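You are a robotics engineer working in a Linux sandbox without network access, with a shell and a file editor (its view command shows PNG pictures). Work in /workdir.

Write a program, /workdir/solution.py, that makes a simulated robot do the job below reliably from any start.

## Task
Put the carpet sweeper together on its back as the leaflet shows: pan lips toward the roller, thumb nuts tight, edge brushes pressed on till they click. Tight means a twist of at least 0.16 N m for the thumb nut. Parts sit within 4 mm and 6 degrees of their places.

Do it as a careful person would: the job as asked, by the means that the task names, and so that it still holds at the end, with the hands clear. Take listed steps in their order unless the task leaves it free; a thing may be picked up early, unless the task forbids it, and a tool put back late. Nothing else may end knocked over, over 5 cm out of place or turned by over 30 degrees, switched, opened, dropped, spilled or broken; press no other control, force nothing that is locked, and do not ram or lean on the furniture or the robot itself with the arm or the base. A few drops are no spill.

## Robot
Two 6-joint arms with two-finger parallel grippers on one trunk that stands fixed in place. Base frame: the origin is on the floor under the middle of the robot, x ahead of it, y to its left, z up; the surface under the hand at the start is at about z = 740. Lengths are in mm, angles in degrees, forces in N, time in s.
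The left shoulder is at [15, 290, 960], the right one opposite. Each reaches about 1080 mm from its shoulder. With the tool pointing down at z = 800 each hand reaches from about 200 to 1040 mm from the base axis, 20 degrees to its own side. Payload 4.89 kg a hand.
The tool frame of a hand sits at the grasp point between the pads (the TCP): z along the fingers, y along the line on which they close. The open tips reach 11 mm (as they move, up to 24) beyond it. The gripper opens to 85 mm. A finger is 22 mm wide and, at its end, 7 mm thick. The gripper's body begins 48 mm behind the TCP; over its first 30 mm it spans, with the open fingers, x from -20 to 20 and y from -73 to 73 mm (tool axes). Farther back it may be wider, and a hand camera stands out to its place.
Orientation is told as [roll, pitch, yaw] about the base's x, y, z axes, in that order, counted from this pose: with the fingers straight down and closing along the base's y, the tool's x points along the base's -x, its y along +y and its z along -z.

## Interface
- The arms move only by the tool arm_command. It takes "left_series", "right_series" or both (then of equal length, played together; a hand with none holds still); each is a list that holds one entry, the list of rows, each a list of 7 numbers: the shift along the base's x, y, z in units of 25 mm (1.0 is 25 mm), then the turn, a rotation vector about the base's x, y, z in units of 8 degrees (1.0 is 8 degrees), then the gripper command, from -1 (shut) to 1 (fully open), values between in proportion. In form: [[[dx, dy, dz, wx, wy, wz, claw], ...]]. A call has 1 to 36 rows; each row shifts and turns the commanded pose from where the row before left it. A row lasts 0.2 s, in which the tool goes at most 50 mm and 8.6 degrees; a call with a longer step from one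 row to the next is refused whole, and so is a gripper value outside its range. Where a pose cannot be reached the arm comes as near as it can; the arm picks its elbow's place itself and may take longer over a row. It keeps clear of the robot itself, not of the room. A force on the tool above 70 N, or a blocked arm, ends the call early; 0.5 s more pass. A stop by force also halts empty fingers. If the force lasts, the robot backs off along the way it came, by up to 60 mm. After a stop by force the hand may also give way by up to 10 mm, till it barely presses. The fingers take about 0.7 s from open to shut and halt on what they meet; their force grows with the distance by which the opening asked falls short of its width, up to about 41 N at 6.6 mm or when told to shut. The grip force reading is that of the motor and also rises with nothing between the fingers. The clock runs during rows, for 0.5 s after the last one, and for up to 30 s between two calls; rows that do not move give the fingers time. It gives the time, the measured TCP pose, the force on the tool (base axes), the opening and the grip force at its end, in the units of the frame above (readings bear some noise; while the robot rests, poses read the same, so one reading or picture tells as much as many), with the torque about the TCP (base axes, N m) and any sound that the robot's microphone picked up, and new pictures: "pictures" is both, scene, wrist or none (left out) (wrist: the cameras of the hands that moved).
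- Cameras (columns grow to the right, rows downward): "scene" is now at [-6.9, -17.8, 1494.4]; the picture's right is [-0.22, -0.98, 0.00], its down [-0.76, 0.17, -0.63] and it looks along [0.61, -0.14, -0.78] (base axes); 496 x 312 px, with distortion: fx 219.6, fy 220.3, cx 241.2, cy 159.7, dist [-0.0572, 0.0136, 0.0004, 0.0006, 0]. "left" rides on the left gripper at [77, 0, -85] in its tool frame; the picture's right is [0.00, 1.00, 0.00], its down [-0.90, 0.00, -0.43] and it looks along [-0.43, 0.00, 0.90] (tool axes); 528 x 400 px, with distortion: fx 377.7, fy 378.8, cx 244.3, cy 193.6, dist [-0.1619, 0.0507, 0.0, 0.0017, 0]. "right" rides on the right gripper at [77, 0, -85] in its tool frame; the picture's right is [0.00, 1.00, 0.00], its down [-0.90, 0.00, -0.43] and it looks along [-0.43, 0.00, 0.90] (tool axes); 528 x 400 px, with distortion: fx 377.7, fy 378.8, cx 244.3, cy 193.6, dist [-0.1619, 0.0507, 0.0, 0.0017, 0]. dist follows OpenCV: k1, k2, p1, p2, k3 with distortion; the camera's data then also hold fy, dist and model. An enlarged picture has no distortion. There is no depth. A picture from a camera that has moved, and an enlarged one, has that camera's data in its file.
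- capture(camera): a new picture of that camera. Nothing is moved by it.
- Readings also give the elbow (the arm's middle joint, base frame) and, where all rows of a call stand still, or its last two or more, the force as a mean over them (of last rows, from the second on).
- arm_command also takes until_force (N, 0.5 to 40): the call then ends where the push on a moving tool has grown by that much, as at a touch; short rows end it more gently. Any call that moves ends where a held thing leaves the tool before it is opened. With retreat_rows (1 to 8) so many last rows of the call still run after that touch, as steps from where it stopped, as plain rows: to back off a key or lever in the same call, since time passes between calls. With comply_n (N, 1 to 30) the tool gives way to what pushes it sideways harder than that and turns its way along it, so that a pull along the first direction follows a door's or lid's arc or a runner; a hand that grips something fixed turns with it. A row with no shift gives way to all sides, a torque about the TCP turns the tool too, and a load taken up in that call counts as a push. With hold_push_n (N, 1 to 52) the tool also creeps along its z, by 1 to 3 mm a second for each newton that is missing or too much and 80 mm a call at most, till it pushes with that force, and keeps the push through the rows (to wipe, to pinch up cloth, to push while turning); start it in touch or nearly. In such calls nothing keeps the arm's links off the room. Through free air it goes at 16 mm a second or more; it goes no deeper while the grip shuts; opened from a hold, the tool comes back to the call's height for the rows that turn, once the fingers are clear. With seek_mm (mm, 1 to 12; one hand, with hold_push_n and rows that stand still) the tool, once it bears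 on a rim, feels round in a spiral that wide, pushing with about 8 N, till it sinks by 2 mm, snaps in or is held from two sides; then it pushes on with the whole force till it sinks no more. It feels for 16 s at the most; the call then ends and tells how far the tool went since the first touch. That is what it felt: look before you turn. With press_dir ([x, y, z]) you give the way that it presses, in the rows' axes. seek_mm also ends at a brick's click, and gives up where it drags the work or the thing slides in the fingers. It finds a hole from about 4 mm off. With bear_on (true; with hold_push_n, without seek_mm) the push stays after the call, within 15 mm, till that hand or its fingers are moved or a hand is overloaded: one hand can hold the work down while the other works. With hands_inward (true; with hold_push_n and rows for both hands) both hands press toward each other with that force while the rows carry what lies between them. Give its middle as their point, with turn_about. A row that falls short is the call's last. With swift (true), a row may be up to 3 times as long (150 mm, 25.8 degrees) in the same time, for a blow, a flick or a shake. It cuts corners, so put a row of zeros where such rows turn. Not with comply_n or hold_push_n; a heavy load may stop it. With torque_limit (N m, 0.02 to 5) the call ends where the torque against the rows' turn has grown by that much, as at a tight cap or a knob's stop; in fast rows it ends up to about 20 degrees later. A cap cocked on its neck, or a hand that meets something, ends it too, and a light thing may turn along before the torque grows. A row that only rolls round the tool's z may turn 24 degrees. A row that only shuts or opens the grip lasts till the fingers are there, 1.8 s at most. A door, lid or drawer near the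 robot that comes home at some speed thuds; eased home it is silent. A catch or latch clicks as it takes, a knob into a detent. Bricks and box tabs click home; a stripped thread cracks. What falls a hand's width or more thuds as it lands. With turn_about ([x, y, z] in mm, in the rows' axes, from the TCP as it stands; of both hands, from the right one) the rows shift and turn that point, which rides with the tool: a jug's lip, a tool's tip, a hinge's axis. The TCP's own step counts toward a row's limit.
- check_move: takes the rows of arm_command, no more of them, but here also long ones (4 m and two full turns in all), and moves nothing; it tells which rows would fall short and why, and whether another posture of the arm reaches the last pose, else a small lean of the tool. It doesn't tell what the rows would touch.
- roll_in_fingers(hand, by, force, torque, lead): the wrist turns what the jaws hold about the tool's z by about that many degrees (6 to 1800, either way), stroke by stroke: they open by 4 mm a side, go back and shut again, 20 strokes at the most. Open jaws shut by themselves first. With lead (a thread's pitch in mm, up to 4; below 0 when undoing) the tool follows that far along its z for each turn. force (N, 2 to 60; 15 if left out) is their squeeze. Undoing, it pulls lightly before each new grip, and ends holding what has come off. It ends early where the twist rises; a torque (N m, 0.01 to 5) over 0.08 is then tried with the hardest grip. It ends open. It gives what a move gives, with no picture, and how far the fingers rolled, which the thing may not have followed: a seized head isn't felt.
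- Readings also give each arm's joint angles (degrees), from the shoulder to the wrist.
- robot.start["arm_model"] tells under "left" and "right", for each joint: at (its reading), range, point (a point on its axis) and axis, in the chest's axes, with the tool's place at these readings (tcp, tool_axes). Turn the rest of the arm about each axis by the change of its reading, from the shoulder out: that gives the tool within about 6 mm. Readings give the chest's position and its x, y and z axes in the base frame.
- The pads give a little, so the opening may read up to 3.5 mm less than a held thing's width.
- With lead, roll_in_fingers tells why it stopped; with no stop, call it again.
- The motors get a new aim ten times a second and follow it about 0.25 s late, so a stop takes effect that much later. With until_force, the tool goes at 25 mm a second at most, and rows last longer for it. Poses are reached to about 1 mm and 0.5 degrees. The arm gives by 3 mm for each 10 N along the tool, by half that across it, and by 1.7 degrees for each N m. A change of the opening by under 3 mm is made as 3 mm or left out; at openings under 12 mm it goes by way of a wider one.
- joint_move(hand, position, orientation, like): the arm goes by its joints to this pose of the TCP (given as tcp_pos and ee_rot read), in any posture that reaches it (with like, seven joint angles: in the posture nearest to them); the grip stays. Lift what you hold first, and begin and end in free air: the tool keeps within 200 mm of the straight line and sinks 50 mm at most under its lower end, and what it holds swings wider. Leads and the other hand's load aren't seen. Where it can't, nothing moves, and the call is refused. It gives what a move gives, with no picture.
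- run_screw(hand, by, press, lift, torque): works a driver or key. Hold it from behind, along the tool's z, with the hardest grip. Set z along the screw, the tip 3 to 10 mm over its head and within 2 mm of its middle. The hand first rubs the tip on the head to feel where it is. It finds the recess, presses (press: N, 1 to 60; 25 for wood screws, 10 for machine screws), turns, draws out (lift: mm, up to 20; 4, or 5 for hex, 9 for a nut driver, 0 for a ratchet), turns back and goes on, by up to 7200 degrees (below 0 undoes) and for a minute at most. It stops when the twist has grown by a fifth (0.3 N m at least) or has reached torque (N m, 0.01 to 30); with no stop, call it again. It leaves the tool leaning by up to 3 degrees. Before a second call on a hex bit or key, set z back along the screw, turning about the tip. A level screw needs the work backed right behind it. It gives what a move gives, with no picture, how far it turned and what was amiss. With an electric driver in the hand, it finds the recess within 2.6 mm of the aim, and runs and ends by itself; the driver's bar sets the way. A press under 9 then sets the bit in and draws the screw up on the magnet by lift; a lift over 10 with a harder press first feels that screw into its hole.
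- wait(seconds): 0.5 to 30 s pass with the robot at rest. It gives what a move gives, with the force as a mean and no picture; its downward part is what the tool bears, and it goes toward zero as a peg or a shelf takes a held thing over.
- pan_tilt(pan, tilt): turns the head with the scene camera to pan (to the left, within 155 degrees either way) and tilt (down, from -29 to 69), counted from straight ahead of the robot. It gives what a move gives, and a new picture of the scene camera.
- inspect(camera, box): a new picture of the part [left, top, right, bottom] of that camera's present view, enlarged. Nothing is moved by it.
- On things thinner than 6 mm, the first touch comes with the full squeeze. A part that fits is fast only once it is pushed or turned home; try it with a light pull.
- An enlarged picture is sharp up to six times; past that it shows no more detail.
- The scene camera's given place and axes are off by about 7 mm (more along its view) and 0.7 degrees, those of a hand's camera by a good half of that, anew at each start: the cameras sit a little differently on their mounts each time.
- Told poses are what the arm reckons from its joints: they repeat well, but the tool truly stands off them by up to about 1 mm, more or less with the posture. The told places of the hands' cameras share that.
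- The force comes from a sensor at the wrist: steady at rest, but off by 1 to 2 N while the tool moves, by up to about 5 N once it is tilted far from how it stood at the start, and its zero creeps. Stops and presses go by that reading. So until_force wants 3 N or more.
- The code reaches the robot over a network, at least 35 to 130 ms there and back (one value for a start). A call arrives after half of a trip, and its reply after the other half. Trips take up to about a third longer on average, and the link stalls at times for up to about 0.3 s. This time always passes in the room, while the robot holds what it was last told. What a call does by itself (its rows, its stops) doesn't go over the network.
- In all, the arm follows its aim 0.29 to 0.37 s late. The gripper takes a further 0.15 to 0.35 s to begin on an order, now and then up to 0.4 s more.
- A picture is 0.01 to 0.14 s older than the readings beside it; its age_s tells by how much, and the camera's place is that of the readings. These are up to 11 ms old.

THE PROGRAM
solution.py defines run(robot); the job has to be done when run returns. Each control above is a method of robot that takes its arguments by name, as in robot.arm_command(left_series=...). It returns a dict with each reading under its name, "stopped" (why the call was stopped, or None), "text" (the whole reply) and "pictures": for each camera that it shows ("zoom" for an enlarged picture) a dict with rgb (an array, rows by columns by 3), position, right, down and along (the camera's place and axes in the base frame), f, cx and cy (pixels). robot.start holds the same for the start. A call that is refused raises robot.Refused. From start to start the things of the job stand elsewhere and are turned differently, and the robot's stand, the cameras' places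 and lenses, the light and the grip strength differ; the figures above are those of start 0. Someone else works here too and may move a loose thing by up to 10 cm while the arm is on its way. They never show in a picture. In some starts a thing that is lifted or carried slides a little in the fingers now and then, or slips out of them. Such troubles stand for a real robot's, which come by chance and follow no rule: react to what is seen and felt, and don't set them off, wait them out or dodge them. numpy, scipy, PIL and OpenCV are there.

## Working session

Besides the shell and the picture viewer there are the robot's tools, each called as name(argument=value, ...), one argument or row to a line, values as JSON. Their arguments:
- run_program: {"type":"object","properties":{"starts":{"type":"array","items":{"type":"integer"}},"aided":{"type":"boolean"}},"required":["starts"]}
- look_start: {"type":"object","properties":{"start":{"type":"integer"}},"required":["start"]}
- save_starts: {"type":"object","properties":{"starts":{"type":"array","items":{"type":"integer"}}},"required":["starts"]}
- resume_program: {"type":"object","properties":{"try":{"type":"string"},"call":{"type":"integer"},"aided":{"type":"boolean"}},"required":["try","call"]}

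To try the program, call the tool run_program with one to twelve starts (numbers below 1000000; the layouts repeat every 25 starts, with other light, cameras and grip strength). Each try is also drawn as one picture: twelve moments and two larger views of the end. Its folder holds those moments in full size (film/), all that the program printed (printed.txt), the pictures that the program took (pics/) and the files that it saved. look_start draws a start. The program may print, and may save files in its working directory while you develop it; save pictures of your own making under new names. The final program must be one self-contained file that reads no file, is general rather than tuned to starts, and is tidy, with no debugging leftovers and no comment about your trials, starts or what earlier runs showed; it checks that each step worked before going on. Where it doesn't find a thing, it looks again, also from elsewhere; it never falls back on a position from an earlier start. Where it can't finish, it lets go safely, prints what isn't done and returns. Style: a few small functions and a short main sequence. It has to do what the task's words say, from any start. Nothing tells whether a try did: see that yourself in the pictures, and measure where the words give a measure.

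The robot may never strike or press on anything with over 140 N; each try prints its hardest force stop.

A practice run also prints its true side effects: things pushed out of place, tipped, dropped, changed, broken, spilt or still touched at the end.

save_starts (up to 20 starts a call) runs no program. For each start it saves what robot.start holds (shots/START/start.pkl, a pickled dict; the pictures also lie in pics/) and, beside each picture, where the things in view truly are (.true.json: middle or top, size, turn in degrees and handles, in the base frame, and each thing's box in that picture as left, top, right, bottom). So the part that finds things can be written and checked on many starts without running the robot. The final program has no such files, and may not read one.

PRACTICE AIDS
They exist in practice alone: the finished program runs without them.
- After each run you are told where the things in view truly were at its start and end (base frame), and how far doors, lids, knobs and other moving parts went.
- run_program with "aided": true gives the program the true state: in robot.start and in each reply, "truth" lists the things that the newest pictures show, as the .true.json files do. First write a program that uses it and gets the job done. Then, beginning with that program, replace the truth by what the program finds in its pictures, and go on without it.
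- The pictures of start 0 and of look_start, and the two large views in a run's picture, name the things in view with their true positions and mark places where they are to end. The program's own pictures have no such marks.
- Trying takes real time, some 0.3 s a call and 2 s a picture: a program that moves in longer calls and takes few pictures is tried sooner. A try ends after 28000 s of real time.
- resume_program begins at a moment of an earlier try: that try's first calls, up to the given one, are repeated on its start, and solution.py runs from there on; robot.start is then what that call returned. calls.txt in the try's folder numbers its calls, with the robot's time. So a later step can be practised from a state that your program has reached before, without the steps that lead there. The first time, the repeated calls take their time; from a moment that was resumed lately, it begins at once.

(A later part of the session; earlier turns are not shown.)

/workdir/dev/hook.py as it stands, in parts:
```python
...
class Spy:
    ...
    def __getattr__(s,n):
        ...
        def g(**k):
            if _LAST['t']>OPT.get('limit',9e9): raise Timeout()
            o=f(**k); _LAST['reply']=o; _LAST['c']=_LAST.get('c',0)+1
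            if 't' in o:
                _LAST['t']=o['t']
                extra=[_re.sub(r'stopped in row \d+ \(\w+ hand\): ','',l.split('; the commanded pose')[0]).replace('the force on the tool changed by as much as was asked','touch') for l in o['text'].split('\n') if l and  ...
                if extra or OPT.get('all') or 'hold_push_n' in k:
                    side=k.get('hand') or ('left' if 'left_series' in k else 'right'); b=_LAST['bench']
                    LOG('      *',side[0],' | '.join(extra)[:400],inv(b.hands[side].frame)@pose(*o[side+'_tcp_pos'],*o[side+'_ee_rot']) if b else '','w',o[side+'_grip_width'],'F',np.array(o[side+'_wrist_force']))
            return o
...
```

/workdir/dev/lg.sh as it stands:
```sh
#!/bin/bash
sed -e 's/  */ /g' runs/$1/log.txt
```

run_program(
  starts=[87,91,78,80,81,83,84,85,89,93,90,77],
  aided=true,
)

```text
start 87: the program ran to its end; ended at 944 s after 550 calls; force stops 0; side effects: none; picture: runs/028_start87/film.png
truly, at the start (base frame, mm): dust pan middle [878.0, -180.0, 768.0], turned 130.0 degrees; dust pan middle [721.0, -153.0, 769.0], turned -80.0 degrees; brush roller middle [631.0, -164.0, 780.0], turned -80.0 degrees; sweeper wheel middle [694.0, 513.0, 780.0], turned -80.0 degrees; sweeper wheel middle [712.0, 414.0, 780.0], turned -80.0 degrees; sweeper wheel middle [611.0, 498.0, 780.0], turned -80.0 degrees; sweeper wheel middle [628.0, 399.0, 780.0], turned -80.0 degrees; axle cover middle [530.0, 433.0, 760.0], turned 10.0 degrees; axle cover middle [451.0, 419.0, 760.0], turned 10.0 degrees; wiper strip middle [553.0, -183.0, 767.0], turned -80.0 degrees; thumb nut middle [696.0, 338.0, 755.0], turned 7.0 degrees; thumb nut middle [536.0, 252.0, 755.0], turned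 -163.0 degrees; thumb nut middle [396.0, 422.0, 751.0], turned 174.0 degrees; thumb nut middle [439.0, 193.0, 752.0], turned -44.0 degrees; edge brush middle [538.0, 184.0, 763.0], turned -11.0 degrees; edge brush middle [489.0, -5.0, 763.0], turned 51.0 degrees
truly, at the end (base frame, mm): dust pan middle [746.0, 155.0, 773.0], turned -80.0 degrees; dust pan middle [626.0, 134.0, 773.0], turned 100.0 degrees; brush roller middle [686.0, 146.0, 783.0], turned -80.0 degrees; sweeper wheel middle [739.0, 49.0, 783.0], turned -80.0 degrees; sweeper wheel middle [633.0, 240.0, 783.0], turned -80.0 degrees; sweeper wheel middle [704.0, 253.0, 783.0], turned -80.0 degrees; sweeper wheel middle [668.0, 37.0, 783.0], turned -80.0 degrees; axle cover middle [704.0, 44.0, 794.0], turned -80.0 degrees; axle cover middle [670.0, 246.0, 794.0], turned -80.0 degrees; wiper strip middle [779.0, 161.0, 791.0], turned -80.0 degrees; thumb nut middle [786.0, 58.0, 807.0], turned -83.0 degrees; thumb nut middle [586.0, 232.0, 807.0], turned -147.0 degrees; thumb nut middle [621.0, 29.0, 807.0], turned 166.0 degrees; thumb nut middle [751.0, 261.0, 807.0], turned -57.0 degrees; edge brush middle [617.0, 283.0, 795.0], turned 80.0 degrees; edge brush middle [668.0, -8.0, 795.0], turned 143.0 degrees
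The sweeper is put together.
fitted 18 mishaps 1 real 2809

start 91: the program ran to its end; ended at 914 s after 502 calls; force stops 0; side effects: none; picture: runs/028_start91/film.png
truly, at the start (base frame, mm): dust pan middle [870.0, -137.0, 768.0], turned 118.0 degrees; dust pan middle [723.0, -137.0, 769.0], turned -78.0 degrees; brush roller middle [633.0, -152.0, 780.0], turned -78.0 degrees; sweeper wheel middle [668.0, 526.0, 780.0], turned -78.0 degrees; sweeper wheel middle [690.0, 429.0, 780.0], turned -78.0 degrees; sweeper wheel middle [585.0, 508.0, 780.0], turned -78.0 degrees; sweeper wheel middle [607.0, 410.0, 780.0], turned -78.0 degrees; axle cover middle [507.0, 440.0, 760.0], turned 12.0 degrees; axle cover middle [429.0, 422.0, 760.0], turned 12.0 degrees; wiper strip middle [556.0, -174.0, 767.0], turned -78.0 degrees; thumb nut middle [416.0, 207.0, 746.0], turned -48.0 degrees; thumb nut middle [506.0, 225.0, 755.0], turned -98.0 degrees; thumb nut middle [559.0, 323.0, 755.0], turned -79.0 degrees; thumb nut middle [453.0, 279.0, 755.0], turned -93.0 degrees; edge brush middle [565.0, 58.0, 763.0], turned 26.0 degrees; edge brush middle [493.0, -161.0, 752.0], turned -82.0 degrees
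truly, at the end (base frame, mm): dust pan middle [614.0, 147.0, 773.0], turned 102.0 degrees; dust pan middle [736.0, 173.0, 773.0], turned -78.0 degrees; brush roller middle [675.0, 160.0, 783.0], turned -78.0 degrees; sweeper wheel middle [618.0, 251.0, 783.0], turned -77.0 degrees; sweeper wheel middle [688.0, 268.0, 783.0], turned -78.0 degrees; sweeper wheel middle [662.0, 51.0, 783.0], turned -78.0 degrees; sweeper wheel middle [732.0, 67.0, 783.0], turned -78.0 degrees; axle cover middle [654.0, 261.0, 794.0], turned 102.0 degrees; axle cover middle [697.0, 59.0, 794.0], turned -77.0 degrees; wiper strip middle [768.0, 179.0, 791.0], turned -78.0 degrees; thumb nut middle [571.0, 242.0, 807.0], turned -55.0 degrees; thumb nut middle [615.0, 41.0, 807.0], turned -99.0 degrees; thumb nut middle [735.0, 278.0, 807.0], turned -15.0 degrees; thumb nut middle [779.0, 77.0, 807.0], turned -99.0 degrees; edge brush middle [686.0, 314.0, 795.0], turned 118.0 degrees; edge brush middle [664.0, 6.0, 795.0], turned -7.0 degrees
The sweeper is put together.
fitted 18 mishaps 0 real 2770

start 78: the program ran to its end; ended at 1157 s after 693 calls; force stops 0; side effects: none; picture: runs/028_start78/film.png
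truly, at the start (base frame, mm): dust pan middle [728.0, -113.0, 769.0], turned -78.0 degrees; dust pan middle [638.0, -132.0, 769.0], turned -78.0 degrees; brush roller middle [548.0, -147.0, 780.0], turned -78.0 degrees; sweeper wheel middle [583.0, 531.0, 780.0], turned -78.0 degrees; sweeper wheel middle [604.0, 434.0, 780.0], turned -78.0 degrees; sweeper wheel middle [500.0, 513.0, 780.0], turned -78.0 degrees; sweeper wheel middle [521.0, 415.0, 780.0], turned -78.0 degrees; axle cover middle [422.0, 445.0, 760.0], turned 12.0 degrees; axle cover middle [344.0, 427.0, 760.0], turned 12.0 degrees; wiper strip middle [471.0, -169.0, 767.0], turned -78.0 degrees; thumb nut middle [435.0, 277.0, 755.0], turned -134.0 degrees; thumb nut middle [564.0, 369.0, 755.0], turned -128.0 degrees; thumb nut middle [516.0, 357.0, 755.0], turned 114.0 degrees; thumb nut middle [312.0, 296.0, 751.0], turned -81.0 degrees; edge brush middle [423.0, -48.0, 763.0], turned -16.0 degrees; edge brush middle [453.0, 159.0, 763.0], turned 101.0 degrees
truly, at the end (base frame, mm): dust pan middle [650.0, 177.0, 773.0], turned -78.0 degrees; dust pan middle [530.0, 150.0, 773.0], turned 102.0 degrees; brush roller middle [590.0, 164.0, 783.0], turned -78.0 degrees; sweeper wheel middle [577.0, 55.0, 783.0], turned -77.0 degrees; sweeper wheel middle [647.0, 71.0, 783.0], turned -78.0 degrees; sweeper wheel middle [603.0, 272.0, 783.0], turned -78.0 degrees; sweeper wheel middle [533.0, 257.0, 783.0], turned -78.0 degrees; axle cover middle [612.0, 63.0, 794.0], turned 102.0 degrees; axle cover middle [568.0, 265.0, 794.0], turned -77.0 degrees; wiper strip middle [683.0, 184.0, 791.0], turned -78.0 degrees; thumb nut middle [650.0, 283.0, 807.0], turned -100.0 degrees; thumb nut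 middle [694.0, 82.0, 807.0], turned -99.0 degrees; thumb nut middle [530.0, 46.0, 807.0], turned 53.0 degrees; thumb nut middle [486.0, 247.0, 807.0], turned -4.0 degrees; edge brush middle [665.0, 29.0, 795.0], turned 74.0 degrees; edge brush middle [515.0, 299.0, 795.0], turned -169.0 degrees
The sweeper is put together.
fitted 18 mishaps 2 real 3812

start 80: the program ran to its end; ended at 1045 s after 623 calls; force stops 0; side effects: none; picture: runs/028_start80/film.png
truly, at the start (base frame, mm): dust pan middle [764.0, -246.0, 766.0], turned -11.0 degrees; dust pan middle [590.0, -252.0, 769.0], turned -91.0 degrees; brush roller middle [500.0, -245.0, 780.0], turned -91.0 degrees; sweeper wheel middle [695.0, 406.0, 780.0], turned -91.0 degrees; sweeper wheel middle [693.0, 306.0, 780.0], turned -91.0 degrees; sweeper wheel middle [610.0, 408.0, 780.0], turned -91.0 degrees; sweeper wheel middle [608.0, 308.0, 780.0], turned -91.0 degrees; axle cover middle [519.0, 360.0, 760.0], turned -1.0 degrees; axle cover middle [439.0, 362.0, 760.0], turned -1.0 degrees; wiper strip middle [419.0, -248.0, 767.0], turned -91.0 degrees; thumb nut middle [691.0, 232.0, 755.0], turned -85.0 degrees; thumb nut middle [465.0, 225.0, 755.0], turned 87.0 degrees; thumb nut middle [483.0, 144.0, 755.0], turned 103.0 degrees; thumb nut middle [385.0, 287.0, 752.0], turned 167.0 degrees; edge brush middle [389.0, -99.0, 763.0], turned -179.0 degrees; edge brush middle [382.0, -182.0, 763.0], turned -75.0 degrees
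truly, at the end (base frame, mm): dust pan middle [676.0, 46.0, 773.0], turned -91.0 degrees; dust pan middle [554.0, 48.0, 773.0], turned 89.0 degrees; brush roller middle [614.0, 48.0, 783.0], turned -92.0 degrees; sweeper wheel middle [581.0, 152.0, 783.0], turned -91.0 degrees; sweeper wheel middle [653.0, 149.0, 783.0], turned -92.0 degrees; sweeper wheel middle [575.0, -55.0, 783.0], turned -92.0 degrees; sweeper wheel middle [647.0, -57.0, 783.0], turned -91.0 degrees; axle cover middle [612.0, -56.0, 794.0], turned -91.0 degrees; axle cover middle [616.0, 150.0, 794.0], turned 89.0 degrees; wiper strip middle [709.0, 45.0, 791.0], turned -91.0 degrees; thumb nut middle [533.0, 152.0, 807.0], turned -158.0 degrees; thumb nut middle [695.0, -58.0, 807.0], turned 86.0 degrees; thumb nut middle [527.0, -54.0, 807.0], turned 112.0 degrees; thumb nut middle [700.0, 148.0, 807.0], turned 155.0 degrees; edge brush middle [654.0, -102.0, 795.0], turned -73.0 degrees; edge brush middle [566.0, -100.0, 795.0], turned 14.0 degrees
The sweeper is put together.
fitted 18 mishaps 1 real 3489

start 81: the program ran to its end; ended at 923 s after 495 calls; force stops 0; side effects: none; picture: runs/028_start81/film.png
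truly, at the start (base frame, mm): dust pan middle [789.0, -332.0, 766.0], turned 16.0 degrees; dust pan middle [610.0, -323.0, 769.0], turned -87.0 degrees; brush roller middle [519.0, -323.0, 780.0], turned -87.0 degrees; sweeper wheel middle [663.0, 341.0, 780.0], turned -87.0 degrees; sweeper wheel middle [669.0, 241.0, 780.0], turned -87.0 degrees; sweeper wheel middle [579.0, 336.0, 780.0], turned -87.0 degrees; sweeper wheel middle [584.0, 237.0, 780.0], turned -87.0 degrees; axle cover middle [491.0, 282.0, 760.0], turned 3.0 degrees; axle cover middle [411.0, 277.0, 760.0], turned 3.0 degrees; wiper strip middle [439.0, -332.0, 767.0], turned -87.0 degrees; thumb nut middle [358.0, 143.0, 746.0], turned -60.0 degrees; thumb nut middle [476.0, 116.0, 755.0], turned 16.0 degrees; thumb nut middle [432.0, 99.0, 755.0], turned 1.0 degrees; thumb nut middle [409.0, 55.0, 755.0], turned -91.0 degrees; edge brush middle [394.0, -7.0, 763.0], turned 43.0 degrees; edge brush middle [472.0, -57.0, 763.0], turned 132.0 degrees
truly, at the end (base frame, mm): dust pan middle [549.0, -25.0, 773.0], turned 93.0 degrees; dust pan middle [673.0, -18.0, 773.0], turned -87.0 degrees; brush roller middle [611.0, -21.0, 783.0], turned -87.0 degrees; sweeper wheel middle [580.0, -126.0, 783.0], turned -87.0 degrees; sweeper wheel middle [641.0, 83.0, 783.0], turned -87.0 degrees; sweeper wheel middle [570.0, 79.0, 783.0], turned -87.0 degrees; sweeper wheel middle [652.0, -124.0, 783.0], turned -87.0 degrees; axle cover middle [617.0, -125.0, 794.0], turned 93.0 degrees; axle cover middle [606.0, 80.0, 794.0], turned 93.0 degrees; wiper strip middle [706.0, -17.0, 791.0], turned -87.0 degrees; thumb nut middle [700.0, -120.0, 807.0], turned -65.0 degrees; thumb nut middle [521.0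, 76.0, 807.0], turned 28.0 degrees; thumb nut middle [689.0, 85.0, 807.0], turned 1.0 degrees; thumb nut middle [532.0, -129.0, 807.0], turned -114.0 degrees; edge brush middle [647.0, 128.0, 795.0], turned 133.0 degrees; edge brush middle [559.0, 124.0, 795.0], turned -134.0 degrees
The sweeper is put together.
fitted 18 mishaps 1 real 3040

start 83: the program ran to its end; ended at 916 s after 492 calls; force stops 0; side effects: none; picture: runs/028_start83/film.png
truly, at the start (base frame, mm): dust pan middle [860.0, -475.0, 767.0], turned 147.0 degrees; dust pan middle [699.0, -428.0, 769.0], turned -99.0 degrees; brush roller middle [610.0, -409.0, 780.0], turned -99.0 degrees; sweeper wheel middle [891.0, 210.0, 780.0], turned -99.0 degrees; sweeper wheel middle [875.0, 111.0, 780.0], turned -99.0 degrees; sweeper wheel middle [807.0, 223.0, 780.0], turned -99.0 degrees; sweeper wheel middle [791.0, 124.0, 780.0], turned -99.0 degrees; axle cover middle [710.0, 188.0, 760.0], turned -9.0 degrees; axle cover middle [631.0, 200.0, 760.0], turned -9.0 degrees; wiper strip middle [530.0, -402.0, 767.0], turned -99.0 degrees; thumb nut middle [653.0, 55.0, 755.0], turned -99.0 degrees; thumb nut middle [839.0, 45.0, 755.0], turned -65.0 degrees; thumb nut middle [782.0, 74.0, 755.0], turned 128.0 degrees; thumb nut middle [595.0, 83.0, 755.0], turned 62.0 degrees; edge brush middle [516.0, -128.0, 752.0], turned 47.0 degrees; edge brush middle [520.0, -269.0, 763.0], turned -42.0 degrees
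truly, at the end (base frame, mm): dust pan middle [701.0, -125.0, 773.0], turned 81.0 degrees; dust pan middle [823.0, -145.0, 773.0], turned -99.0 degrees; brush roller middle [762.0, -135.0, 783.0], turned -99.0 degrees; sweeper wheel middle [711.0, -231.0, 783.0], turned -99.0 degrees; sweeper wheel middle [814.0, -39.0, 783.0], turned -99.0 degrees; sweeper wheel middle [743.0, -28.0, 783.0], turned -99.0 degrees; sweeper wheel middle [781.0, -242.0, 783.0], turned -99.0 degrees; axle cover middle [747.0, -237.0, 794.0], turned -99.0 degrees; axle cover middle [779.0, -33.0, 794.0], turned 81.0 degrees; wiper strip middle [856.0, -150.0, 791.0], turned -99.0 degrees; thumb nut middle [829.0, -249.0, 807.0], turned -99.0 degrees; thumb nut middle [695.0, -20.0, 807.0], turned -159.0 degrees; thumb nut middle [861.0, -46.0, 807.0], turned -142.0 degrees; thumb nut middle [663.0, -223.0, 807.0], turned 57.0 degrees; edge brush middle [742.0, 18.0, 795.0], turned 14.0 degrees; edge brush middle [783.0, -288.0, 795.0], turned 49.0 degrees
The sweeper is put together.
fitted 18 mishaps 0 real 2830

start 84: the program ran to its end; ended at 848 s after 479 calls; force stops 0; side effects: none; picture: runs/028_start84/film.png
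truly, at the start (base frame, mm): dust pan middle [818.0, -301.0, 769.0], turned 82.0 degrees; dust pan middle [681.0, -271.0, 769.0], turned -89.0 degrees; brush roller middle [590.0, -268.0, 780.0], turned -89.0 degrees; sweeper wheel middle [755.0, 391.0, 780.0], turned -89.0 degrees; sweeper wheel middle [758.0, 291.0, 780.0], turned -89.0 degrees; sweeper wheel middle [670.0, 389.0, 780.0], turned -89.0 degrees; sweeper wheel middle [673.0, 289.0, 780.0], turned -89.0 degrees; axle cover middle [581.0, 337.0, 760.0], turned 1.0 degrees; axle cover middle [501.0, 336.0, 760.0], turned 1.0 degrees; wiper strip middle [510.0, -274.0, 767.0], turned -89.0 degrees; thumb nut middle [732.0, 224.0, 755.0], turned -124.0 degrees; thumb nut middle [444.0, 271.0, 746.0], turned 32.0 degrees; thumb nut middle [516.0, 195.0, 755.0], turned -155.0 degrees; thumb nut middle [472.0, 118.0, 755.0], turned -54.0 degrees; edge brush middle [517.0, 16.0, 763.0], turned -106.0 degrees; edge brush middle [449.0, -185.0, 752.0], turned -100.0 degrees
truly, at the end (base frame, mm): dust pan middle [629.0, 29.0, 773.0], turned 91.0 degrees; dust pan middle [753.0, 30.0, 773.0], turned -89.0 degrees; brush roller middle [691.0, 29.0, 783.0], turned -88.0 degrees; sweeper wheel middle [652.0, 132.0, 783.0], turned -88.0 degrees; sweeper wheel middle [725.0, 134.0, 783.0], turned -88.0 degrees; sweeper wheel middle [658.0, -75.0, 783.0], turned -88.0 degrees; sweeper wheel middle [730.0, -73.0, 783.0], turned -88.0 degrees; axle cover middle [694.0, -74.0, 794.0], turned 92.0 degrees; axle cover middle [688.0, 133.0, 794.0], turned 92.0 degrees; wiper strip middle [786.0, 31.0, 791.0], turned -88.0 degrees; thumb nut middle [604.0, 130.0, 807.0], turned 147.0 degrees; thumb nut middle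 [772.0, 134.0, 807.0], turned 23.0 degrees; thumb nut middle [610.0, -76.0, 807.0], turned -156.0 degrees; thumb nut middle [777.0, -72.0, 807.0], turned -67.0 degrees; edge brush middle [651.0, -120.0, 795.0], turned -45.0 degrees; edge brush middle [739.0, -118.0, 795.0], turned -66.0 degrees
The sweeper is put together.
fitted 18 mishaps 0 real 2653

start 85: the program ran to its end; ended at 904 s after 498 calls; force stops 0; side effects: none; picture: runs/028_start85/film.png
truly, at the start (base frame, mm): dust pan middle [689.0, -436.0, 769.0], turned 74.0 degrees; dust pan middle [572.0, -390.0, 769.0], turned -94.0 degrees; brush roller middle [482.0, -378.0, 780.0], turned -94.0 degrees; sweeper wheel middle [708.0, 262.0, 780.0], turned -94.0 degrees; sweeper wheel middle [701.0, 162.0, 780.0], turned -94.0 degrees; sweeper wheel middle [624.0, 268.0, 780.0], turned -94.0 degrees; sweeper wheel middle [616.0, 168.0, 780.0], turned -94.0 degrees; axle cover middle [530.0, 225.0, 760.0], turned -4.0 degrees; axle cover middle [450.0, 230.0, 760.0], turned -4.0 degrees; wiper strip middle [401.0, -378.0, 767.0], turned -94.0 degrees; thumb nut middle [607.0, 113.0, 755.0], turned 78.0 degrees; thumb nut middle [397.0, 15.0, 755.0], turned 26.0 degrees; thumb nut middle [419.0, 76.0, 755.0], turned 86.0 degrees; thumb nut middle [386.0, 120.0, 746.0], turned -167.0 degrees; edge brush middle [477.0, -98.0, 763.0], turned -32.0 degrees; edge brush middle [336.0, -355.0, 752.0], turned -110.0 degrees
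truly, at the end (base frame, mm): dust pan middle [548.0, -87.0, 773.0], turned 86.0 degrees; dust pan middle [671.0, -97.0, 773.0], turned -94.0 degrees; brush roller middle [610.0, -91.0, 783.0], turned -94.0 degrees; sweeper wheel middle [581.0, 14.0, 783.0], turned -94.0 degrees; sweeper wheel middle [652.0, 8.0, 783.0], turned -94.0 degrees; sweeper wheel middle [566.0, -192.0, 783.0], turned -94.0 degrees; sweeper wheel middle [638.0, -197.0, 783.0], turned -94.0 degrees; axle cover middle [603.0, -195.0, 794.0], turned -94.0 degrees; axle cover middle [617.0, 10.0, 794.0], turned 86.0 degrees; wiper strip middle [704.0, -99.0, 791.0], turned -94.0 degrees; thumb nut middle [701.0, 5.0, 807.0], turned 18.0 degrees; thumb nut middle [518.0, -189.0, 807.0], turned 18.0 degrees; thumb nut middle [686.0, -201.0, 807.0], turned 85.0 degrees; thumb nut middle [533.0, 17.0, 807.0], turned -160.0 degrees; edge brush middle [576.0, 59.0, 795.0], turned 62.0 degrees; edge brush middle [664.0, 53.0, 795.0], turned 95.0 degrees
The sweeper is put together.
fitted 18 mishaps 0 real 2754

start 89: the program ran to its end; ended at 1059 s after 556 calls; force stops 0; side effects: none; picture: runs/028_start89/film.png
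truly, at the start (base frame, mm): dust pan middle [748.0, -363.0, 768.0], turned 55.0 degrees; dust pan middle [600.0, -343.0, 769.0], turned -90.0 degrees; brush roller middle [509.0, -339.0, 780.0], turned -90.0 degrees; sweeper wheel middle [685.0, 317.0, 780.0], turned -90.0 degrees; sweeper wheel middle [685.0, 217.0, 780.0], turned -90.0 degrees; sweeper wheel middle [600.0, 317.0, 780.0], turned -90.0 degrees; sweeper wheel middle [600.0, 217.0, 780.0], turned -90.0 degrees; axle cover middle [510.0, 266.0, 760.0], turned 0.0 degrees; axle cover middle [430.0, 266.0, 760.0], turned 0.0 degrees; wiper strip middle [429.0, -344.0, 767.0], turned -90.0 degrees; thumb nut middle [475.0, 126.0, 755.0], turned -90.0 degrees; thumb nut middle [697.0, 146.0, 755.0], turned -106.0 degrees; thumb nut middle [373.0, 116.0, 751.0], turned -94.0 degrees; thumb nut middle [418.0, 43.0, 755.0], turned -123.0 degrees; edge brush middle [412.0, -20.0, 763.0], turned 143.0 degrees; edge brush middle [491.0, -113.0, 763.0], turned 82.0 degrees
truly, at the end (base frame, mm): dust pan middle [676.0, -43.0, 773.0], turned -90.0 degrees; dust pan middle [553.0, -45.0, 773.0], turned 90.0 degrees; brush roller middle [615.0, -44.0, 783.0], turned -90.0 degrees; sweeper wheel middle [579.0, -146.0, 783.0], turned -90.0 degrees; sweeper wheel middle [651.0, -146.0, 783.0], turned -90.0 degrees; sweeper wheel middle [578.0, 60.0, 783.0], turned -90.0 degrees; sweeper wheel middle [650.0, 60.0, 783.0], turned -90.0 degrees; axle cover middle [616.0, -146.0, 794.0], turned -90.0 degrees; axle cover middle [615.0, 59.0, 794.0], turned 90.0 degrees; wiper strip middle [710.0, -43.0, 791.0], turned -90.0 degrees; thumb nut middle [698.0, 60.0, 807.0], turned -89.0 degrees; thumb nut middle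 [532.0, -147.0, 807.0], turned -113.0 degrees; thumb nut middle [530.0, 59.0, 807.0], turned -157.0 degrees; thumb nut middle [699.0, -146.0, 807.0], turned -118.0 degrees; edge brush middle [572.0, -192.0, 795.0], turned -128.0 degrees; edge brush middle [660.0, -191.0, 795.0], turned 171.0 degrees
The sweeper is put together.
fitted 18 mishaps 2 real 3127

start 93: the program ran to its end; ended at 933 s after 513 calls; force stops 0; side effects: none; picture: runs/028_start93/film.png
truly, at the start (base frame, mm): dust pan middle [646.0, -524.0, 767.0], turned 150.0 degrees; dust pan middle [505.0, -436.0, 769.0], turned -102.0 degrees; brush roller middle [418.0, -412.0, 780.0], turned -102.0 degrees; sweeper wheel middle [734.0, 189.0, 780.0], turned -102.0 degrees; sweeper wheel middle [713.0, 91.0, 780.0], turned -102.0 degrees; sweeper wheel middle [651.0, 207.0, 780.0], turned -102.0 degrees; sweeper wheel middle [630.0, 110.0, 780.0], turned -102.0 degrees; axle cover middle [552.0, 178.0, 760.0], turned -12.0 degrees; axle cover middle [474.0, 195.0, 760.0], turned -12.0 degrees; wiper strip middle [338.0, -400.0, 767.0], turned -102.0 degrees; thumb nut middle [613.0, 51.0, 755.0], turned -56.0 degrees; thumb nut middle [504.0, 64.0, 755.0], turned 106.0 degrees; thumb nut middle [416.0, 178.0, 751.0], turned 173.0 degrees; thumb nut middle [388.0, 80.0, 751.0], turned -110.0 degrees; edge brush middle [451.0, -87.0, 763.0], turned 46.0 degrees; edge brush middle [332.0, -251.0, 763.0], turned 152.0 degrees
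truly, at the end (base frame, mm): dust pan middle [525.0, -135.0, 773.0], turned 78.0 degrees; dust pan middle [644.0, -160.0, 773.0], turned -102.0 degrees; brush roller middle [585.0, -147.0, 783.0], turned -102.0 degrees; sweeper wheel middle [643.0, -54.0, 783.0], turned -102.0 degrees; sweeper wheel middle [599.0, -255.0, 783.0], turned -102.0 degrees; sweeper wheel middle [528.0, -240.0, 783.0], turned -102.0 degrees; sweeper wheel middle [573.0, -39.0, 783.0], turned -102.0 degrees; axle cover middle [563.0, -247.0, 794.0], turned -102.0 degrees; axle cover middle [607.0, -46.0, 794.0], turned 78.0 degrees; wiper strip middle [678.0, -167.0, 791.0], turned -102.0 degrees; thumb nut middle [481.0, -230.0, 807.0], turned -126.0 degrees; thumb nut middle [646.0, -266.0, 807.0], turned 100.0 degrees; thumb nut middle [690.0, -64.0, 807.0], turned 173.0 degrees; thumb nut middle [525.0, -28.0, 807.0], turned -80.0 degrees; edge brush middle [660.0, -12.0, 795.0], turned 137.0 degrees; edge brush middle [574.0, 7.0, 795.0], turned -118.0 degrees
The sweeper is put together.
fitted 18 mishaps 1 real 2758

start 90: the program ran to its end; ended at 1166 s after 657 calls; force stops 0; side effects: none; picture: runs/028_start90/film.png
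truly, at the start (base frame, mm): dust pan middle [768.0, -483.0, 766.0], turned 131.0 degrees; dust pan middle [586.0, -439.0, 769.0], turned -93.0 degrees; brush roller middle [496.0, -428.0, 780.0], turned -93.0 degrees; sweeper wheel middle [713.0, 215.0, 780.0], turned -93.0 degrees; sweeper wheel middle [707.0, 115.0, 780.0], turned -93.0 degrees; sweeper wheel middle [628.0, 220.0, 780.0], turned -93.0 degrees; sweeper wheel middle [622.0, 120.0, 780.0], turned -93.0 degrees; axle cover middle [535.0, 175.0, 760.0], turned -3.0 degrees; axle cover middle [455.0, 180.0, 760.0], turned -3.0 degrees; wiper strip middle [415.0, -429.0, 767.0], turned -93.0 degrees; thumb nut middle [705.0, 54.0, 755.0], turned 97.0 degrees; thumb nut middle [395.0, 52.0, 751.0], turned -77.0 degrees; thumb nut middle [390.0, -39.0, 751.0], turned 149.0 degrees; thumb nut middle [402.0, 195.0, 751.0], turned 132.0 degrees; edge brush middle [373.0, -138.0, 752.0], turned -98.0 degrees; edge brush middle [475.0, -126.0, 763.0], turned -39.0 degrees
truly, at the end (base frame, mm): dust pan middle [558.0, -136.0, 773.0], turned 87.0 degrees; dust pan middle [680.0, -144.0, 773.0], turned -93.0 degrees; brush roller middle [620.0, -140.0, 783.0], turned -93.0 degrees; sweeper wheel middle [661.0, -40.0, 783.0], turned -93.0 degrees; sweeper wheel middle [650.0, -244.0, 783.0], turned -93.0 degrees; sweeper wheel middle [590.0, -36.0, 783.0], turned -94.0 degrees; sweeper wheel middle [578.0, -241.0, 783.0], turned -93.0 degrees; axle cover middle [615.0, -242.0, 794.0], turned -93.0 degrees; axle cover middle [625.0, -38.0, 794.0], turned -93.0 degrees; wiper strip middle [715.0, -146.0, 791.0], turned -93.0 degrees; thumb nut middle [710.0, -42.0, 807.0], turned 33.0 degrees; thumb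 nut middle [531.0, -238.0, 807.0], turned 155.0 degrees; thumb nut middle [542.0, -33.0, 807.0], turned 137.0 degrees; edge brush middle [672.0, 5.0, 795.0], turned -18.0 degrees; edge brush middle [584.0, 10.0, 795.0], turned -107.0 degrees; edge brush middle [656.0, -290.0, 795.0], turned -135.0 degrees
The sweeper is put together.
fitted 18 mishaps 3 real 3216

start 77: the program ran to its end; ended at 905 s after 501 calls; force stops 0; side effects: none; picture: runs/028_start77/film.png
truly, at the start (base frame, mm): dust pan middle [733.0, -493.0, 766.0], turned -26.0 degrees; dust pan middle [568.0, -416.0, 769.0], turned 75.0 degrees; brush roller middle [470.0, -428.0, 780.0], turned -98.0 degrees; sweeper wheel middle [735.0, 198.0, 780.0], turned -98.0 degrees; sweeper wheel middle [722.0, 99.0, 780.0], turned -98.0 degrees; sweeper wheel middle [651.0, 209.0, 780.0], turned -98.0 degrees; sweeper wheel middle [638.0, 110.0, 780.0], turned -98.0 degrees; axle cover middle [555.0, 171.0, 760.0], turned -8.0 degrees; axle cover middle [475.0, 182.0, 760.0], turned -8.0 degrees; wiper strip middle [389.0, -422.0, 767.0], turned -98.0 degrees; thumb nut middle [394.0, -11.0, 751.0], turned 51.0 degrees; thumb nut middle [462.0, -12.0, 755.0], turned -177.0 degrees; thumb nut middle [430.0, 233.0, 751.0], turned -131.0 degrees; thumb nut middle [379.0, -109.0, 746.0], turned 86.0 degrees; edge brush middle [354.0, -240.0, 752.0], turned 64.0 degrees; edge brush middle [465.0, -117.0, 763.0], turned 111.0 degrees
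truly, at the end (base frame, mm): dust pan middle [554.0, -140.0, 773.0], turned 83.0 degrees; dust pan middle [676.0, -157.0, 773.0], turned -97.0 degrees; brush roller middle [615.0, -149.0, 783.0], turned -97.0 degrees; sweeper wheel middle [664.0, -52.0, 783.0], turned -97.0 degrees; sweeper wheel middle [566.0, -247.0, 783.0], turned -98.0 degrees; sweeper wheel middle [593.0, -42.0, 783.0], turned -97.0 degrees; sweeper wheel middle [638.0, -256.0, 783.0], turned -98.0 degrees; axle cover middle [602.0, -251.0, 794.0], turned -97.0 degrees; axle cover middle [630.0, -48.0, 794.0], turned -98.0 degrees; wiper strip middle [709.0, -161.0, 791.0], turned -97.0 degrees; thumb nut middle [712.0, -58.0, 807.0], turned 61.0 degrees; thumb nut middle [685.0, -262.0, 807.0], turned -163.0 degrees; thumb nut middle [545.0, -36.0, 807.0], turned -134.0 degrees; thumb nut middle [519.0, -241.0, 807.0], turned 89.0 degrees; edge brush middle [553.0, -290.0, 795.0], turned 103.0 degrees; edge brush middle [678.0, -8.0, 795.0], turned -160.0 degrees
The sweeper is put together.
fitted 18 mishaps 0 real 2655
```

```bash
cd /workdir; cp -r dev/src dev/src_v7; for s in 87 78 80 81 89 93 90; do echo == $s; dev/lg.sh 028_start$s | grep -v -e refine -e '\* . touch' -e follow_sh -e 'left the tool \[' -e survey | grep -B3 -A2 MISHAP | sed 's/stopped in row//' | cut -c1-170; done
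```

```text
== 87
166/86 examine right v32 brush roller [-105.9 -294.2 -14.8] -> ([-105.8 -292.1 -15.9 0 1.9 89.5]) err[2.7 3.4 -2.4] tilt11
166/86 plan Plan(11,right,brush roller,part[-105.8 -292.1 -15.9 0 0 89.5],grasp[-30 0 17.1 0 0 0],seat[0 0 -10 0 0 90])
173/89 took brush roller w 49.60
176/91 MISHAP  7 (right hand): the held thing left the tool; right [-23.1 -91.7 90.1 0 0.2 89.5] w 26.00
212/114 examine left v42 brush roller [0 0 -10] -> () 
222/119 examine right v44 brush roller [-67.4 -203.6 -19.5] -> ([-70.8 -204.9 -14.3 0 -3.1 109.7]) err[1.3 -0.5 1.1] tilt11
== 78
53/28 fit_shell (0.71,[15.5 0.6 -0.3 0 0 -0.6],[-2.4 -4.9 4.5 -0.1 -0.2 0.2]) 0.30 0.71 0.71 0.71 0.59
94/48 examine left v22 dust pan [-15.1 -299.8 -26.2] -> ([-16.3 -300.4 -24.4 -0.7 0 90]) err[-0.6 -0.7 -0.7] tilt0
94/48 plan Plan(215,left,dust pan,part[-16.3 -300.4 -24.4 0 0 90],grasp[0 0 23.9 0 0 180],seat[61.2 0 -20 0 0 90])
100/51 MISHAP something is in the fingers' way left [-16 -299.8 13.4 -0.1 -0.1 -90.1] w 68.40
134/73 examine right v32 dust pan [75.4 -298.4 -23.7] -> ([76.6 -300.4 -24.7 -1.3 0 90.1]) err[-0.4 0.3 -1.2] tilt0
134/73 plan Plan(221,right,dust pan,part[76.6 -300.4 -24.7 0 0 90.1],grasp[0 0 23.9 0 0 180],seat[61.2 0 -20 0 0 90])
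--
184/99 in_hand v38 [2.2 0 -6.1 0 -1.8 0] err[-0.5 -0.8 5.7] tilt1
313/217 insert False [2.5 -1 23.3]
317/219 set_down None
317/219 MISHAP the dust pan does not go into its seat right [-56.2 -13.7 72.1 0.3 13.8 -89.6] w 65.90
350/241 examine left v48 dust pan [-67 3.3 17.7] -> ([-58.4 5.4 -0.1 -0.8 15.9 -90.6]) err[0.7 -0.3 -0.4] tilt16
350/241 plan Plan(31,left,dust pan,part[-58.4 5.4 -0.1 -0.8 15.9 -90.6],grasp[-3.3 0 23.6 0 12 180],seat[-61.2 0 -20 0 0 -90])
== 80
236/168 insert False [1.6 -1.1 15.7]
239/169 AIM off right [2.8 -1.4 0.1] F [0.7 -0.3 0]
246/173 set_down None
246/173 MISHAP the dust pan does not go into its seat right [56.8 -277 59.3 0.7 -0.7 -90.4] w 66.70
283/196 examine right v33 dust pan [52.7 -294.5 -24.9] -> ([57.5 -297.4 -24.6 -2.3 -0.2 89.4]) err[-0.2 -0.2 -0.5] tilt0
283/196 plan Plan(215,right,dust pan,part[57.5 -297.4 -24.6 0 0 89.4],grasp[3.3 0 23.6 0 12 0],seat[61.2 0 -20 0 0 90])
== 81
126/65 examine right v27 dust pan [168.3 -319.5 -33.9] -> ([161.5 -319.5 -27.3 -2.3 -3.9 -167]) err[0 0.5 -0.9] tilt4
126/65 plan Plan(4,right,dust pan,part[161.5 -319.5 -27.3 -2.3 -3.9 -167],grasp[0 0 23.9 0 0 180],seat[-61.2 0 -20 0 0 -90])
134/68 took dust pan w 56.40
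136/69 MISHAP  5 (right hand): the held thing left the tool; right [164.8 -318.4 42.4 2.5 4 13] w 44.90
177/93 examine right v37 dust pan [173.3 -312.3 -35] -> ([168.3 -310.3 -27.8 -1.1 -3.9 -169.2]) err[0.2 0 -1.5] tilt4
177/93 plan Plan(3,right,dust pan,part[168.3 -310.3 -27.8 -1.1 -3.9 -169.2],grasp[0 0 23.9 0 0 180],seat[-61.2 0 -20 0 0 -90])
== 89
359/191 examine left v60 axle cover [-180.3 310.9 -38.6] -> ([-182.3 310.3 -32.1 -0.3 -0.2 90]) err[0 0.3 1.4] tilt0
359/191 plan Plan(0,left,axle cover,part[-182.3 310.3 -32.1 0 0 90],grasp[-42 0 17 0 0 0],seat[0 -103 1.5 0 0 0])
372/194 took axle cover w 44.90
374/195 MISHAP  5 (left hand): the held thing left the tool; left [-182.7 267.6 28.1 0 0 89.8] w 33.70
415/219 examine left v70 axle cover [-100.8 309.8 -36.8] -> ([-102.4 310.1 -32.8 0 0 90]) err[-0.1 0.6 0.7] tilt0
415/219 plan Plan(22,left,axle cover,part[-102.4 310.1 -32.8 0 0 90],grasp[-42 0 17 0 0 0],seat[0 -103 1.5 0 0 0])
--
496/258 examine right v80 thumb nut [-194.6 88.3 -37.8] -> ([-195.2 87.9 -37.9 -0.3 -0.8 -29.1]) err[0.5 0.3 -0.2] tilt0
496/258 plan Plan(-5,right,thumb nut,part[-195.2 87.9 -37.9 0 0 0],grasp[0 0 20.7 0 0 0],seat[84 -103 9 0 0 0])
505/261 took thumb nut w 22.40
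509/263 MISHAP  5 (right hand): the held thing left the tool; right [-22 -16.2 60.8 0.2 0 0.1] w 0.00
552/287 examine right v90 thumb nut [84 -103 9] -> () 
559/291 examine right v92 thumb nut [-143.2 46.8 -37.7] -> ([-143.5 46.9 -37.8 -0.8 -0.7 28.4]) err[0.4 -0.4 -0.1] tilt0
== 93
219/120 examine right v40 wheel [-10.8 259.6 -15.4] -> ([-10.5 259.9 -13.4 0.1 0 180]) err[0 -0.7 -1.2] tilt11
219/120 plan Plan(-5,right,wheel,part[-10.5 259.9 -13.4 0 0 180],grasp[0 0 34.5 0 0 180],seat[36 -103 -10 0 0 -180])
225/123 took wheel w 11.90
226/124 MISHAP  5 (right hand): the held thing left the tool; right [-9.9 259.7 65.3 0.1 -0.1 0] w 0.00
270/148 examine right v50 wheel [70.7 259.8 -12] -> ([74.3 259.7 -13.4 -0.3 0 0.2]) err[-0.3 0 -1.2] tilt11
270/148 plan Plan(-4,right,wheel,part[74.3 259.7 -13.4 0 0 0.2],grasp[0 0 34.5 0 0 0],seat[36 -103 -10 0 0 0])
== 90
578/335 DONE thumb nut [-84 103 9]
590/340 examine right v90 edge brush [-209 -94.8 -30.8] -> ([-209 -94.9 -30.1 0.4 2.1 31.6]) 
590/340 plan Plan(-2,right,edge brush,part[-209 -94.9 -30.1 0 0 0],grasp[0 0 13 0 0 0],seat[44 -148 1.5 0 0 90])
599/343 MISHAP the edge brush is not between the fingers right [-209 -95.7 -17.2 0 0 -0.2] w 0.00
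639/367 examine right v100 edge brush [44 -148 1.5] -> () 
646/371 examine right v102 edge brush [-189.6 -187.1 -30.7] -> ([-191.3 -185.5 -30.1 1.7 -0.9 134.2]) 
--
902/516 examine right v116 edge brush [-141.2 3.4 -30.5] -> ([-144 5.8 -30.3 -0.3 0.6 26]) err[-0.3 0.3 -1.4] tilt0
902/516 plan Plan(0,right,edge brush,part[-144 5.8 -30.3 0 0 0],grasp[0 0 13 0 0 0],seat[-44 148 1.5 0 0 90])
911/519 took edge brush w 28.00
912/520 MISHAP  5 (right hand): the held thing left the tool; right [-143.6 6.1 27.6 0.2 0.1 -0.2] w 0.00
945/543 examine left v126 edge brush [-44 148 1.5] -> () 
956/548 examine right v128 edge brush [-146 4.3 -35.1] -> ([-147.4 4.2 -31.6 46.5 76.3 -160.7]) err[0.1 0.9 -0.7] tilt81
--
1011/574 examine right v130 edge brush [-195.3 -149 -20.3] -> ([-195.6 -142.7 -31.2 -12.7 82 77.6]) err[-0.5 0.9 -0.3] tilt81
1011/574 plan Plan(178,right,edge brush,part[-195.6 -142.7 -31.2 0 82.2 90.5],grasp[-14.6 0 7.1 0 -36 0],seatNone)
1022/578 took edge brush w 21.50
1028/580 MISHAP  10 (right hand): the held thing left the tool right [-159.3 -132.3 90.1 -0.1 19.8 56.7] w 0.00
1062/603 examine left v140 edge brush [-44 148 1.5] -> () 
1072/608 examine right v142 edge brush [-125 -92.5 -30.2] -> ([-125.5 -92.5 -31.5 11 79 -125.7]) err[0.4 1.1 -0.6] tilt81
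```

```bash
cd /workdir; dev/lg.sh 028_start78 | awk -F/ '$1>60 && $1<215' | cut -c1-170 | grep -v "(v[0-9]*,v[0-9]*)" ; echo; dev/lg.sh 028_start80 | awk -F/ '$1<135' | cut -c1-170| grep -v "(v[0-9]*,v[0-9]*)"
```

```text
80/43 survey v20 dust pan [-15 -300 -26]t1 [28 -301 -25]t14 [71 -297 -26]t12
80/43 survey v20 brush roller [-105 -295 -13]t1
80/43 survey v20 wiper strip [-187 -301 -29]t2
80/43 survey v20 wheel [-12 359 -16]t4 [72 260 -14]t1 [-12 260 -15]t5 [72 359 -13]t1 [-131 -245 -14]t4
80/43 survey v20 axle cover [-181 311 -39]t2 [-99 311 -38]t2
80/43 survey v20 thumb nut [-29 205 -33]t29 [-127 143 -33]t35 [19 207 -33]t28 [-242 188 -43]t76 [-96 -247 -32]t24
80/43 survey v20 edge brush [-243 -270 -37]t76 [-134 25 -30]t176 [-207 -172 -31]t2 [-137 -89 -31]t0
94/48 examine left v22 dust pan [-15.1 -299.8 -26.2] -> ([-16.3 -300.4 -24.4 -0.7 0 90]) err[-0.6 -0.7 -0.7] tilt0
94/48 plan Plan(215,left,dust pan,part[-16.3 -300.4 -24.4 0 0 90],grasp[0 0 23.9 0 0 180],seat[61.2 0 -20 0 0 90])
99/50 * l touch [-15.9 -299.9 13.4 -0.1 -0.1 -90.1] w 68.40 F [0.6 0.2 1]
100/51 * l touch [-16 -299.8 13.4 -0.1 -0.1 -90.1] w 68.40 F [-0.2 -0.1 0.9]
100/51 MISHAP something is in the fingers' way left [-16 -299.8 13.4 -0.1 -0.1 -90.1] w 68.40
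107/56 follow_shell v24 [-0.3 0.3 0] 0.67 applied [0 0 0 0 0 0]
128/69 survey v30 dust pan [75 -298 -24]t2 [-47 -349 -27]t4 [28 -301 -25]t14
134/73 examine right v32 dust pan [75.4 -298.4 -23.7] -> ([76.6 -300.4 -24.7 -1.3 0 90.1]) err[-0.4 0.3 -1.2] tilt0
134/73 plan Plan(221,right,dust pan,part[76.6 -300.4 -24.7 0 0 90.1],grasp[0 0 23.9 0 0 180],seat[61.2 0 -20 0 0 90])
141/76 took dust pan w 56.00
146/79 refine dust pan (v33) 1 0.29
146/79 in_hand v33 [-1.9 0 -0.4 0 -0.4 0] err[0.1 1.3 -1.1] tilt0
151/81 * r touch [61.4 -1.6 4.4 0.1 -0.6 -90] w 56.00 F [0.5 -0.3 1.2]
151/81 insert True [0.2 0 0.1]
158/87 seen_at v35 [61.1 0.4 -20.3 -1.3 0.4 90] err[-0.5 1 -0.8] tilt0
158/87 DONE dust pan [61.2 0 -20]
164/91 examine right v37 dust pan [-46.5 -348.5 -26.9] -> ([-41.8 -348.6 -24.8 -2.3 0.2 89.9]) err[0.1 -0.1 -1.3] tilt0
164/91 plan Plan(448,right,dust pan,part[-41.8 -348.6 -24.8 0 0 89.9],grasp[3.3 0 23.6 0 12 0],seat[-61.2 0 -20 0 0 -90])
174/94 * r touch [-39.8 -343.2 7.6 0 12 89.7] w 68.40 F [2.9 0.4 1]
177/96 took dust pan w 56.40
184/99 refine dust pan (v38) 1 0.45
184/99 in_hand v38 [2.2 0 -6.1 0 -1.8 0] err[-0.5 -0.8 5.7] tilt1
187/101 * r touch [-61.1 -3.6 52.9 -0.2 14 -89.9] w 56.00 F [-0.1 -0.2 -1.1]
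188/102 * r touch [-60.5 -4.3 51.1 -0.2 14 -89.9] w 56.00 F [-0.1 -0.6 -0.9]
189/103 * r touch [-60.5 -3.7 51.4 0 13.9 -89.9] w 56.00 F [0.1 -1.6 -0.9]
191/105 * r touch [-60.3 -2.2 51.8 0 13.3 -89.8] w 56.00 F [-0.2 0 -1.3]
192/106 * r touch [-60.3 -2.9 49.5 0 13.4 -89.8] w 56.00 F [-0.3 -0.1 -0.7]
193/107 * r touch [-60 -2.8 49.2 0 13.6 -90.3] w 56.00 F [-0.7 0.4 -1.3]
196/109 * r touch [-61.3 -2.3 46 0 13.9 -89.8] w 56.00 F [-0.5 0.4 -0.9]
197/110 * r touch [-60.8 -2.7 44.8 -0.1 14.1 -89.7] w 56.00 F [-0.3 0.3 -1.2]
198/111 * r touch [-61.3 -2.4 43.6 0 14 -89.9] w 56.00 F [-0.2 0 -1]
199/112 * r touch [-61 -2 42.3 0 14.1 -89.8] w 56.00 F [-0.2 0 -0.8]
200/113 * r touch [-60.7 -1.6 42.3 0 13.6 -89.8] w 56.00 F [-0.6 -0.8 -0.9]
202/115 * r touch [-61.6 -2.8 41.9 0 13.7 -90.3] w 56.00 F [-0.3 0.2 -0.6]
203/116 * r touch [-61.7 -2.9 41.1 -0.1 14.1 -90.2] w 56.00 F [-0.5 -0.4 -1.2]
205/118 * r touch [-62.7 -3.2 41.7 0.5 13.5 -90.1] w 56.00 F [-0.4 0.6 -1.1]
206/119 * r touch [-62.4 -3.1 40.9 0.3 13.8 -90] w 56.00 F [0.3 -0.1 0.4]
209/121 * r touch [-62.3 -5.2 40.1 -0.2 13.7 -90.1] w 56.00 F [-0.3 -0.2 -1.2]
210/122 * r touch [-61.9 -5.1 38.9 -0.4 14 -89.9] w 56.00 F [-0.4 -0.4 -0.9]
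211/123 * r touch [-61.7 -5.3 39.1 -0.1 13.8 -89.8] w 56.00 F [0 -0.1 -0.4]
213/125 * r touch [-61.5 -3.9 40 -0.1 13.3 -90.3] w 56.00 F [-0.4 -0.4 -0.1]
214/126 * r touch [-61.2 -3.8 38.9 -0.2 13.7 -90.2] w 56.00 F [-0.3 -0.1 -1]

23/13 fit_shell (0.76,[-8.1 -12.6 0.1 0 0 -0.4],[-4.2 2.6 -7.2 0 -0.2 -0.1]) 0.76 0.76 0.76 0.76 0.32
55/28 fit_shell (0.72,[-8.1 -12.8 -0.2 0 0 -0.4],[0.7 1.8 -2.8 0.4 0.2 0.5]) 0.72 0.72 0.72 0.72 0.42
83/43 survey v20 dust pan [-17 -300 -26]t2 [162 -291 -34]t3
83/43 survey v20 brush roller [-106 -296 -13]t1
83/43 survey v20 wiper strip [-188 -301 -29]t2
83/43 survey v20 wheel [-12 259 -15]t1 [-12 360 -17]t4 [72 260 -14]t2 [72 360 -14]t0 [57 321 -14]t7
83/43 survey v20 axle cover [-180 311 -40]t1 [-100 311 -37]t2
83/43 survey v20 thumb nut [-133 93 -38]t3 [-234 233 -43]t33 [-153 173 -38]t5 [71 187 -33]t34
83/43 survey v20 edge brush [-224 -235 -30]t176 [-188 -21 -30]t170 [-222 -154 -31]t1 [-145 -133 -31]t3
90/47 examine right v22 dust pan [162.5 -291.2 -34.2] -> ([198.4 -304.5 -30.2 -4.7 -0.3 164.5]) err[-10.7 5 2.9] tilt0
90/47 plan Plan(6,right,dust pan,part[198.4 -304.5 -30.2 -4.7 -0.3 164.5],grasp[0 0 23.9 0 0 180],seat[61.2 0 -20 0 0 90])
99/50 took dust pan w 56.60
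105/53 refine dust pan (v23) 1 0.51
105/53 in_hand v23 [-0.9 0 -4.3 0 -0.6 0] err[0.4 12.8 -1.4] tilt5
107/55 * r touch [61.1 -1.4 47.3 0 -1 -90] w 56.60 F [1.5 0 0.5]
109/56 * r touch [61.5 -0.5 42.4 0.3 -0.7 -90] w 56.60 F [1 0.6 -1]
110/57 * r touch [61.4 -0.9 37.7 0.3 -0.6 -89.9] w 56.60 F [0.8 -0.1 -1.3]
112/58 * r touch [61.2 -0.2 34.3 0 -0.7 -89.9] w 56.60 F [0.8 -0.1 -0.2]
113/59 * r touch [61 -1.1 31 0.1 -0.8 -89.9] w 56.60 F [0.2 -0.2 -0.8]
115/61 * r touch [62.2 -0.6 30.1 -0.4 -0.3 -89.9] w 56.20 F [-0.5 0.4 -1]
116/62 * r touch [62 -0.1 28.1 -0.4 -0.5 -90] w 56.20 F [-0.7 0.2 -0.4]
118/63 * r touch [62.1 -0.2 27.8 -0.4 -0.6 -89.9] w 56.20 F [0.4 0.1 -0.9]
120/65 * r touch [61.5 0.4 27 0 -0.5 -90.3] w 56.20 F [-1.2 -0.1 -0.2]
121/66 * r touch [61.5 0.5 26.9 0.2 -0.5 -90.1] w 56.20 F [-1 -0.1 -0.2]
123/68 * r touch [61.4 0.4 27 0.3 -0.4 -90.2] w 56.20 F [0.5 0 -0.5]
124/69 * r touch [61 0.6 24.6 0.2 -1 -90.3] w 56.20 F [1.3 0.2 -1]
126/70 * r touch [61 0.9 24.3 0.1 -1 -90.3] w 56.20 F [0.6 -0.2 0.6]
128/72 * r touch [61.1 -0.9 25.9 0 -0.3 -89.7] w 56.20 F [0.3 -0.3 -0.6]
129/73 * r touch [60.8 -0.7 25.4 0 -0.4 -89.7] w 56.20 F [0.2 -0.1 0.1]
131/75 * r touch [60.8 -1.6 25.2 0 -0.5 -90.2] w 56.20 F [1 0.4 -0.2]
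132/76 * r touch [60.9 -1.3 24.7 -0.2 -0.7 -90.2] w 56.20 F [1.4 -0.8 0.1]
134/78 * r touch [61.4 -2.2 24.9 0.3 -0.6 -89.7] w 56.20 F [0.5 0 0.1]
```

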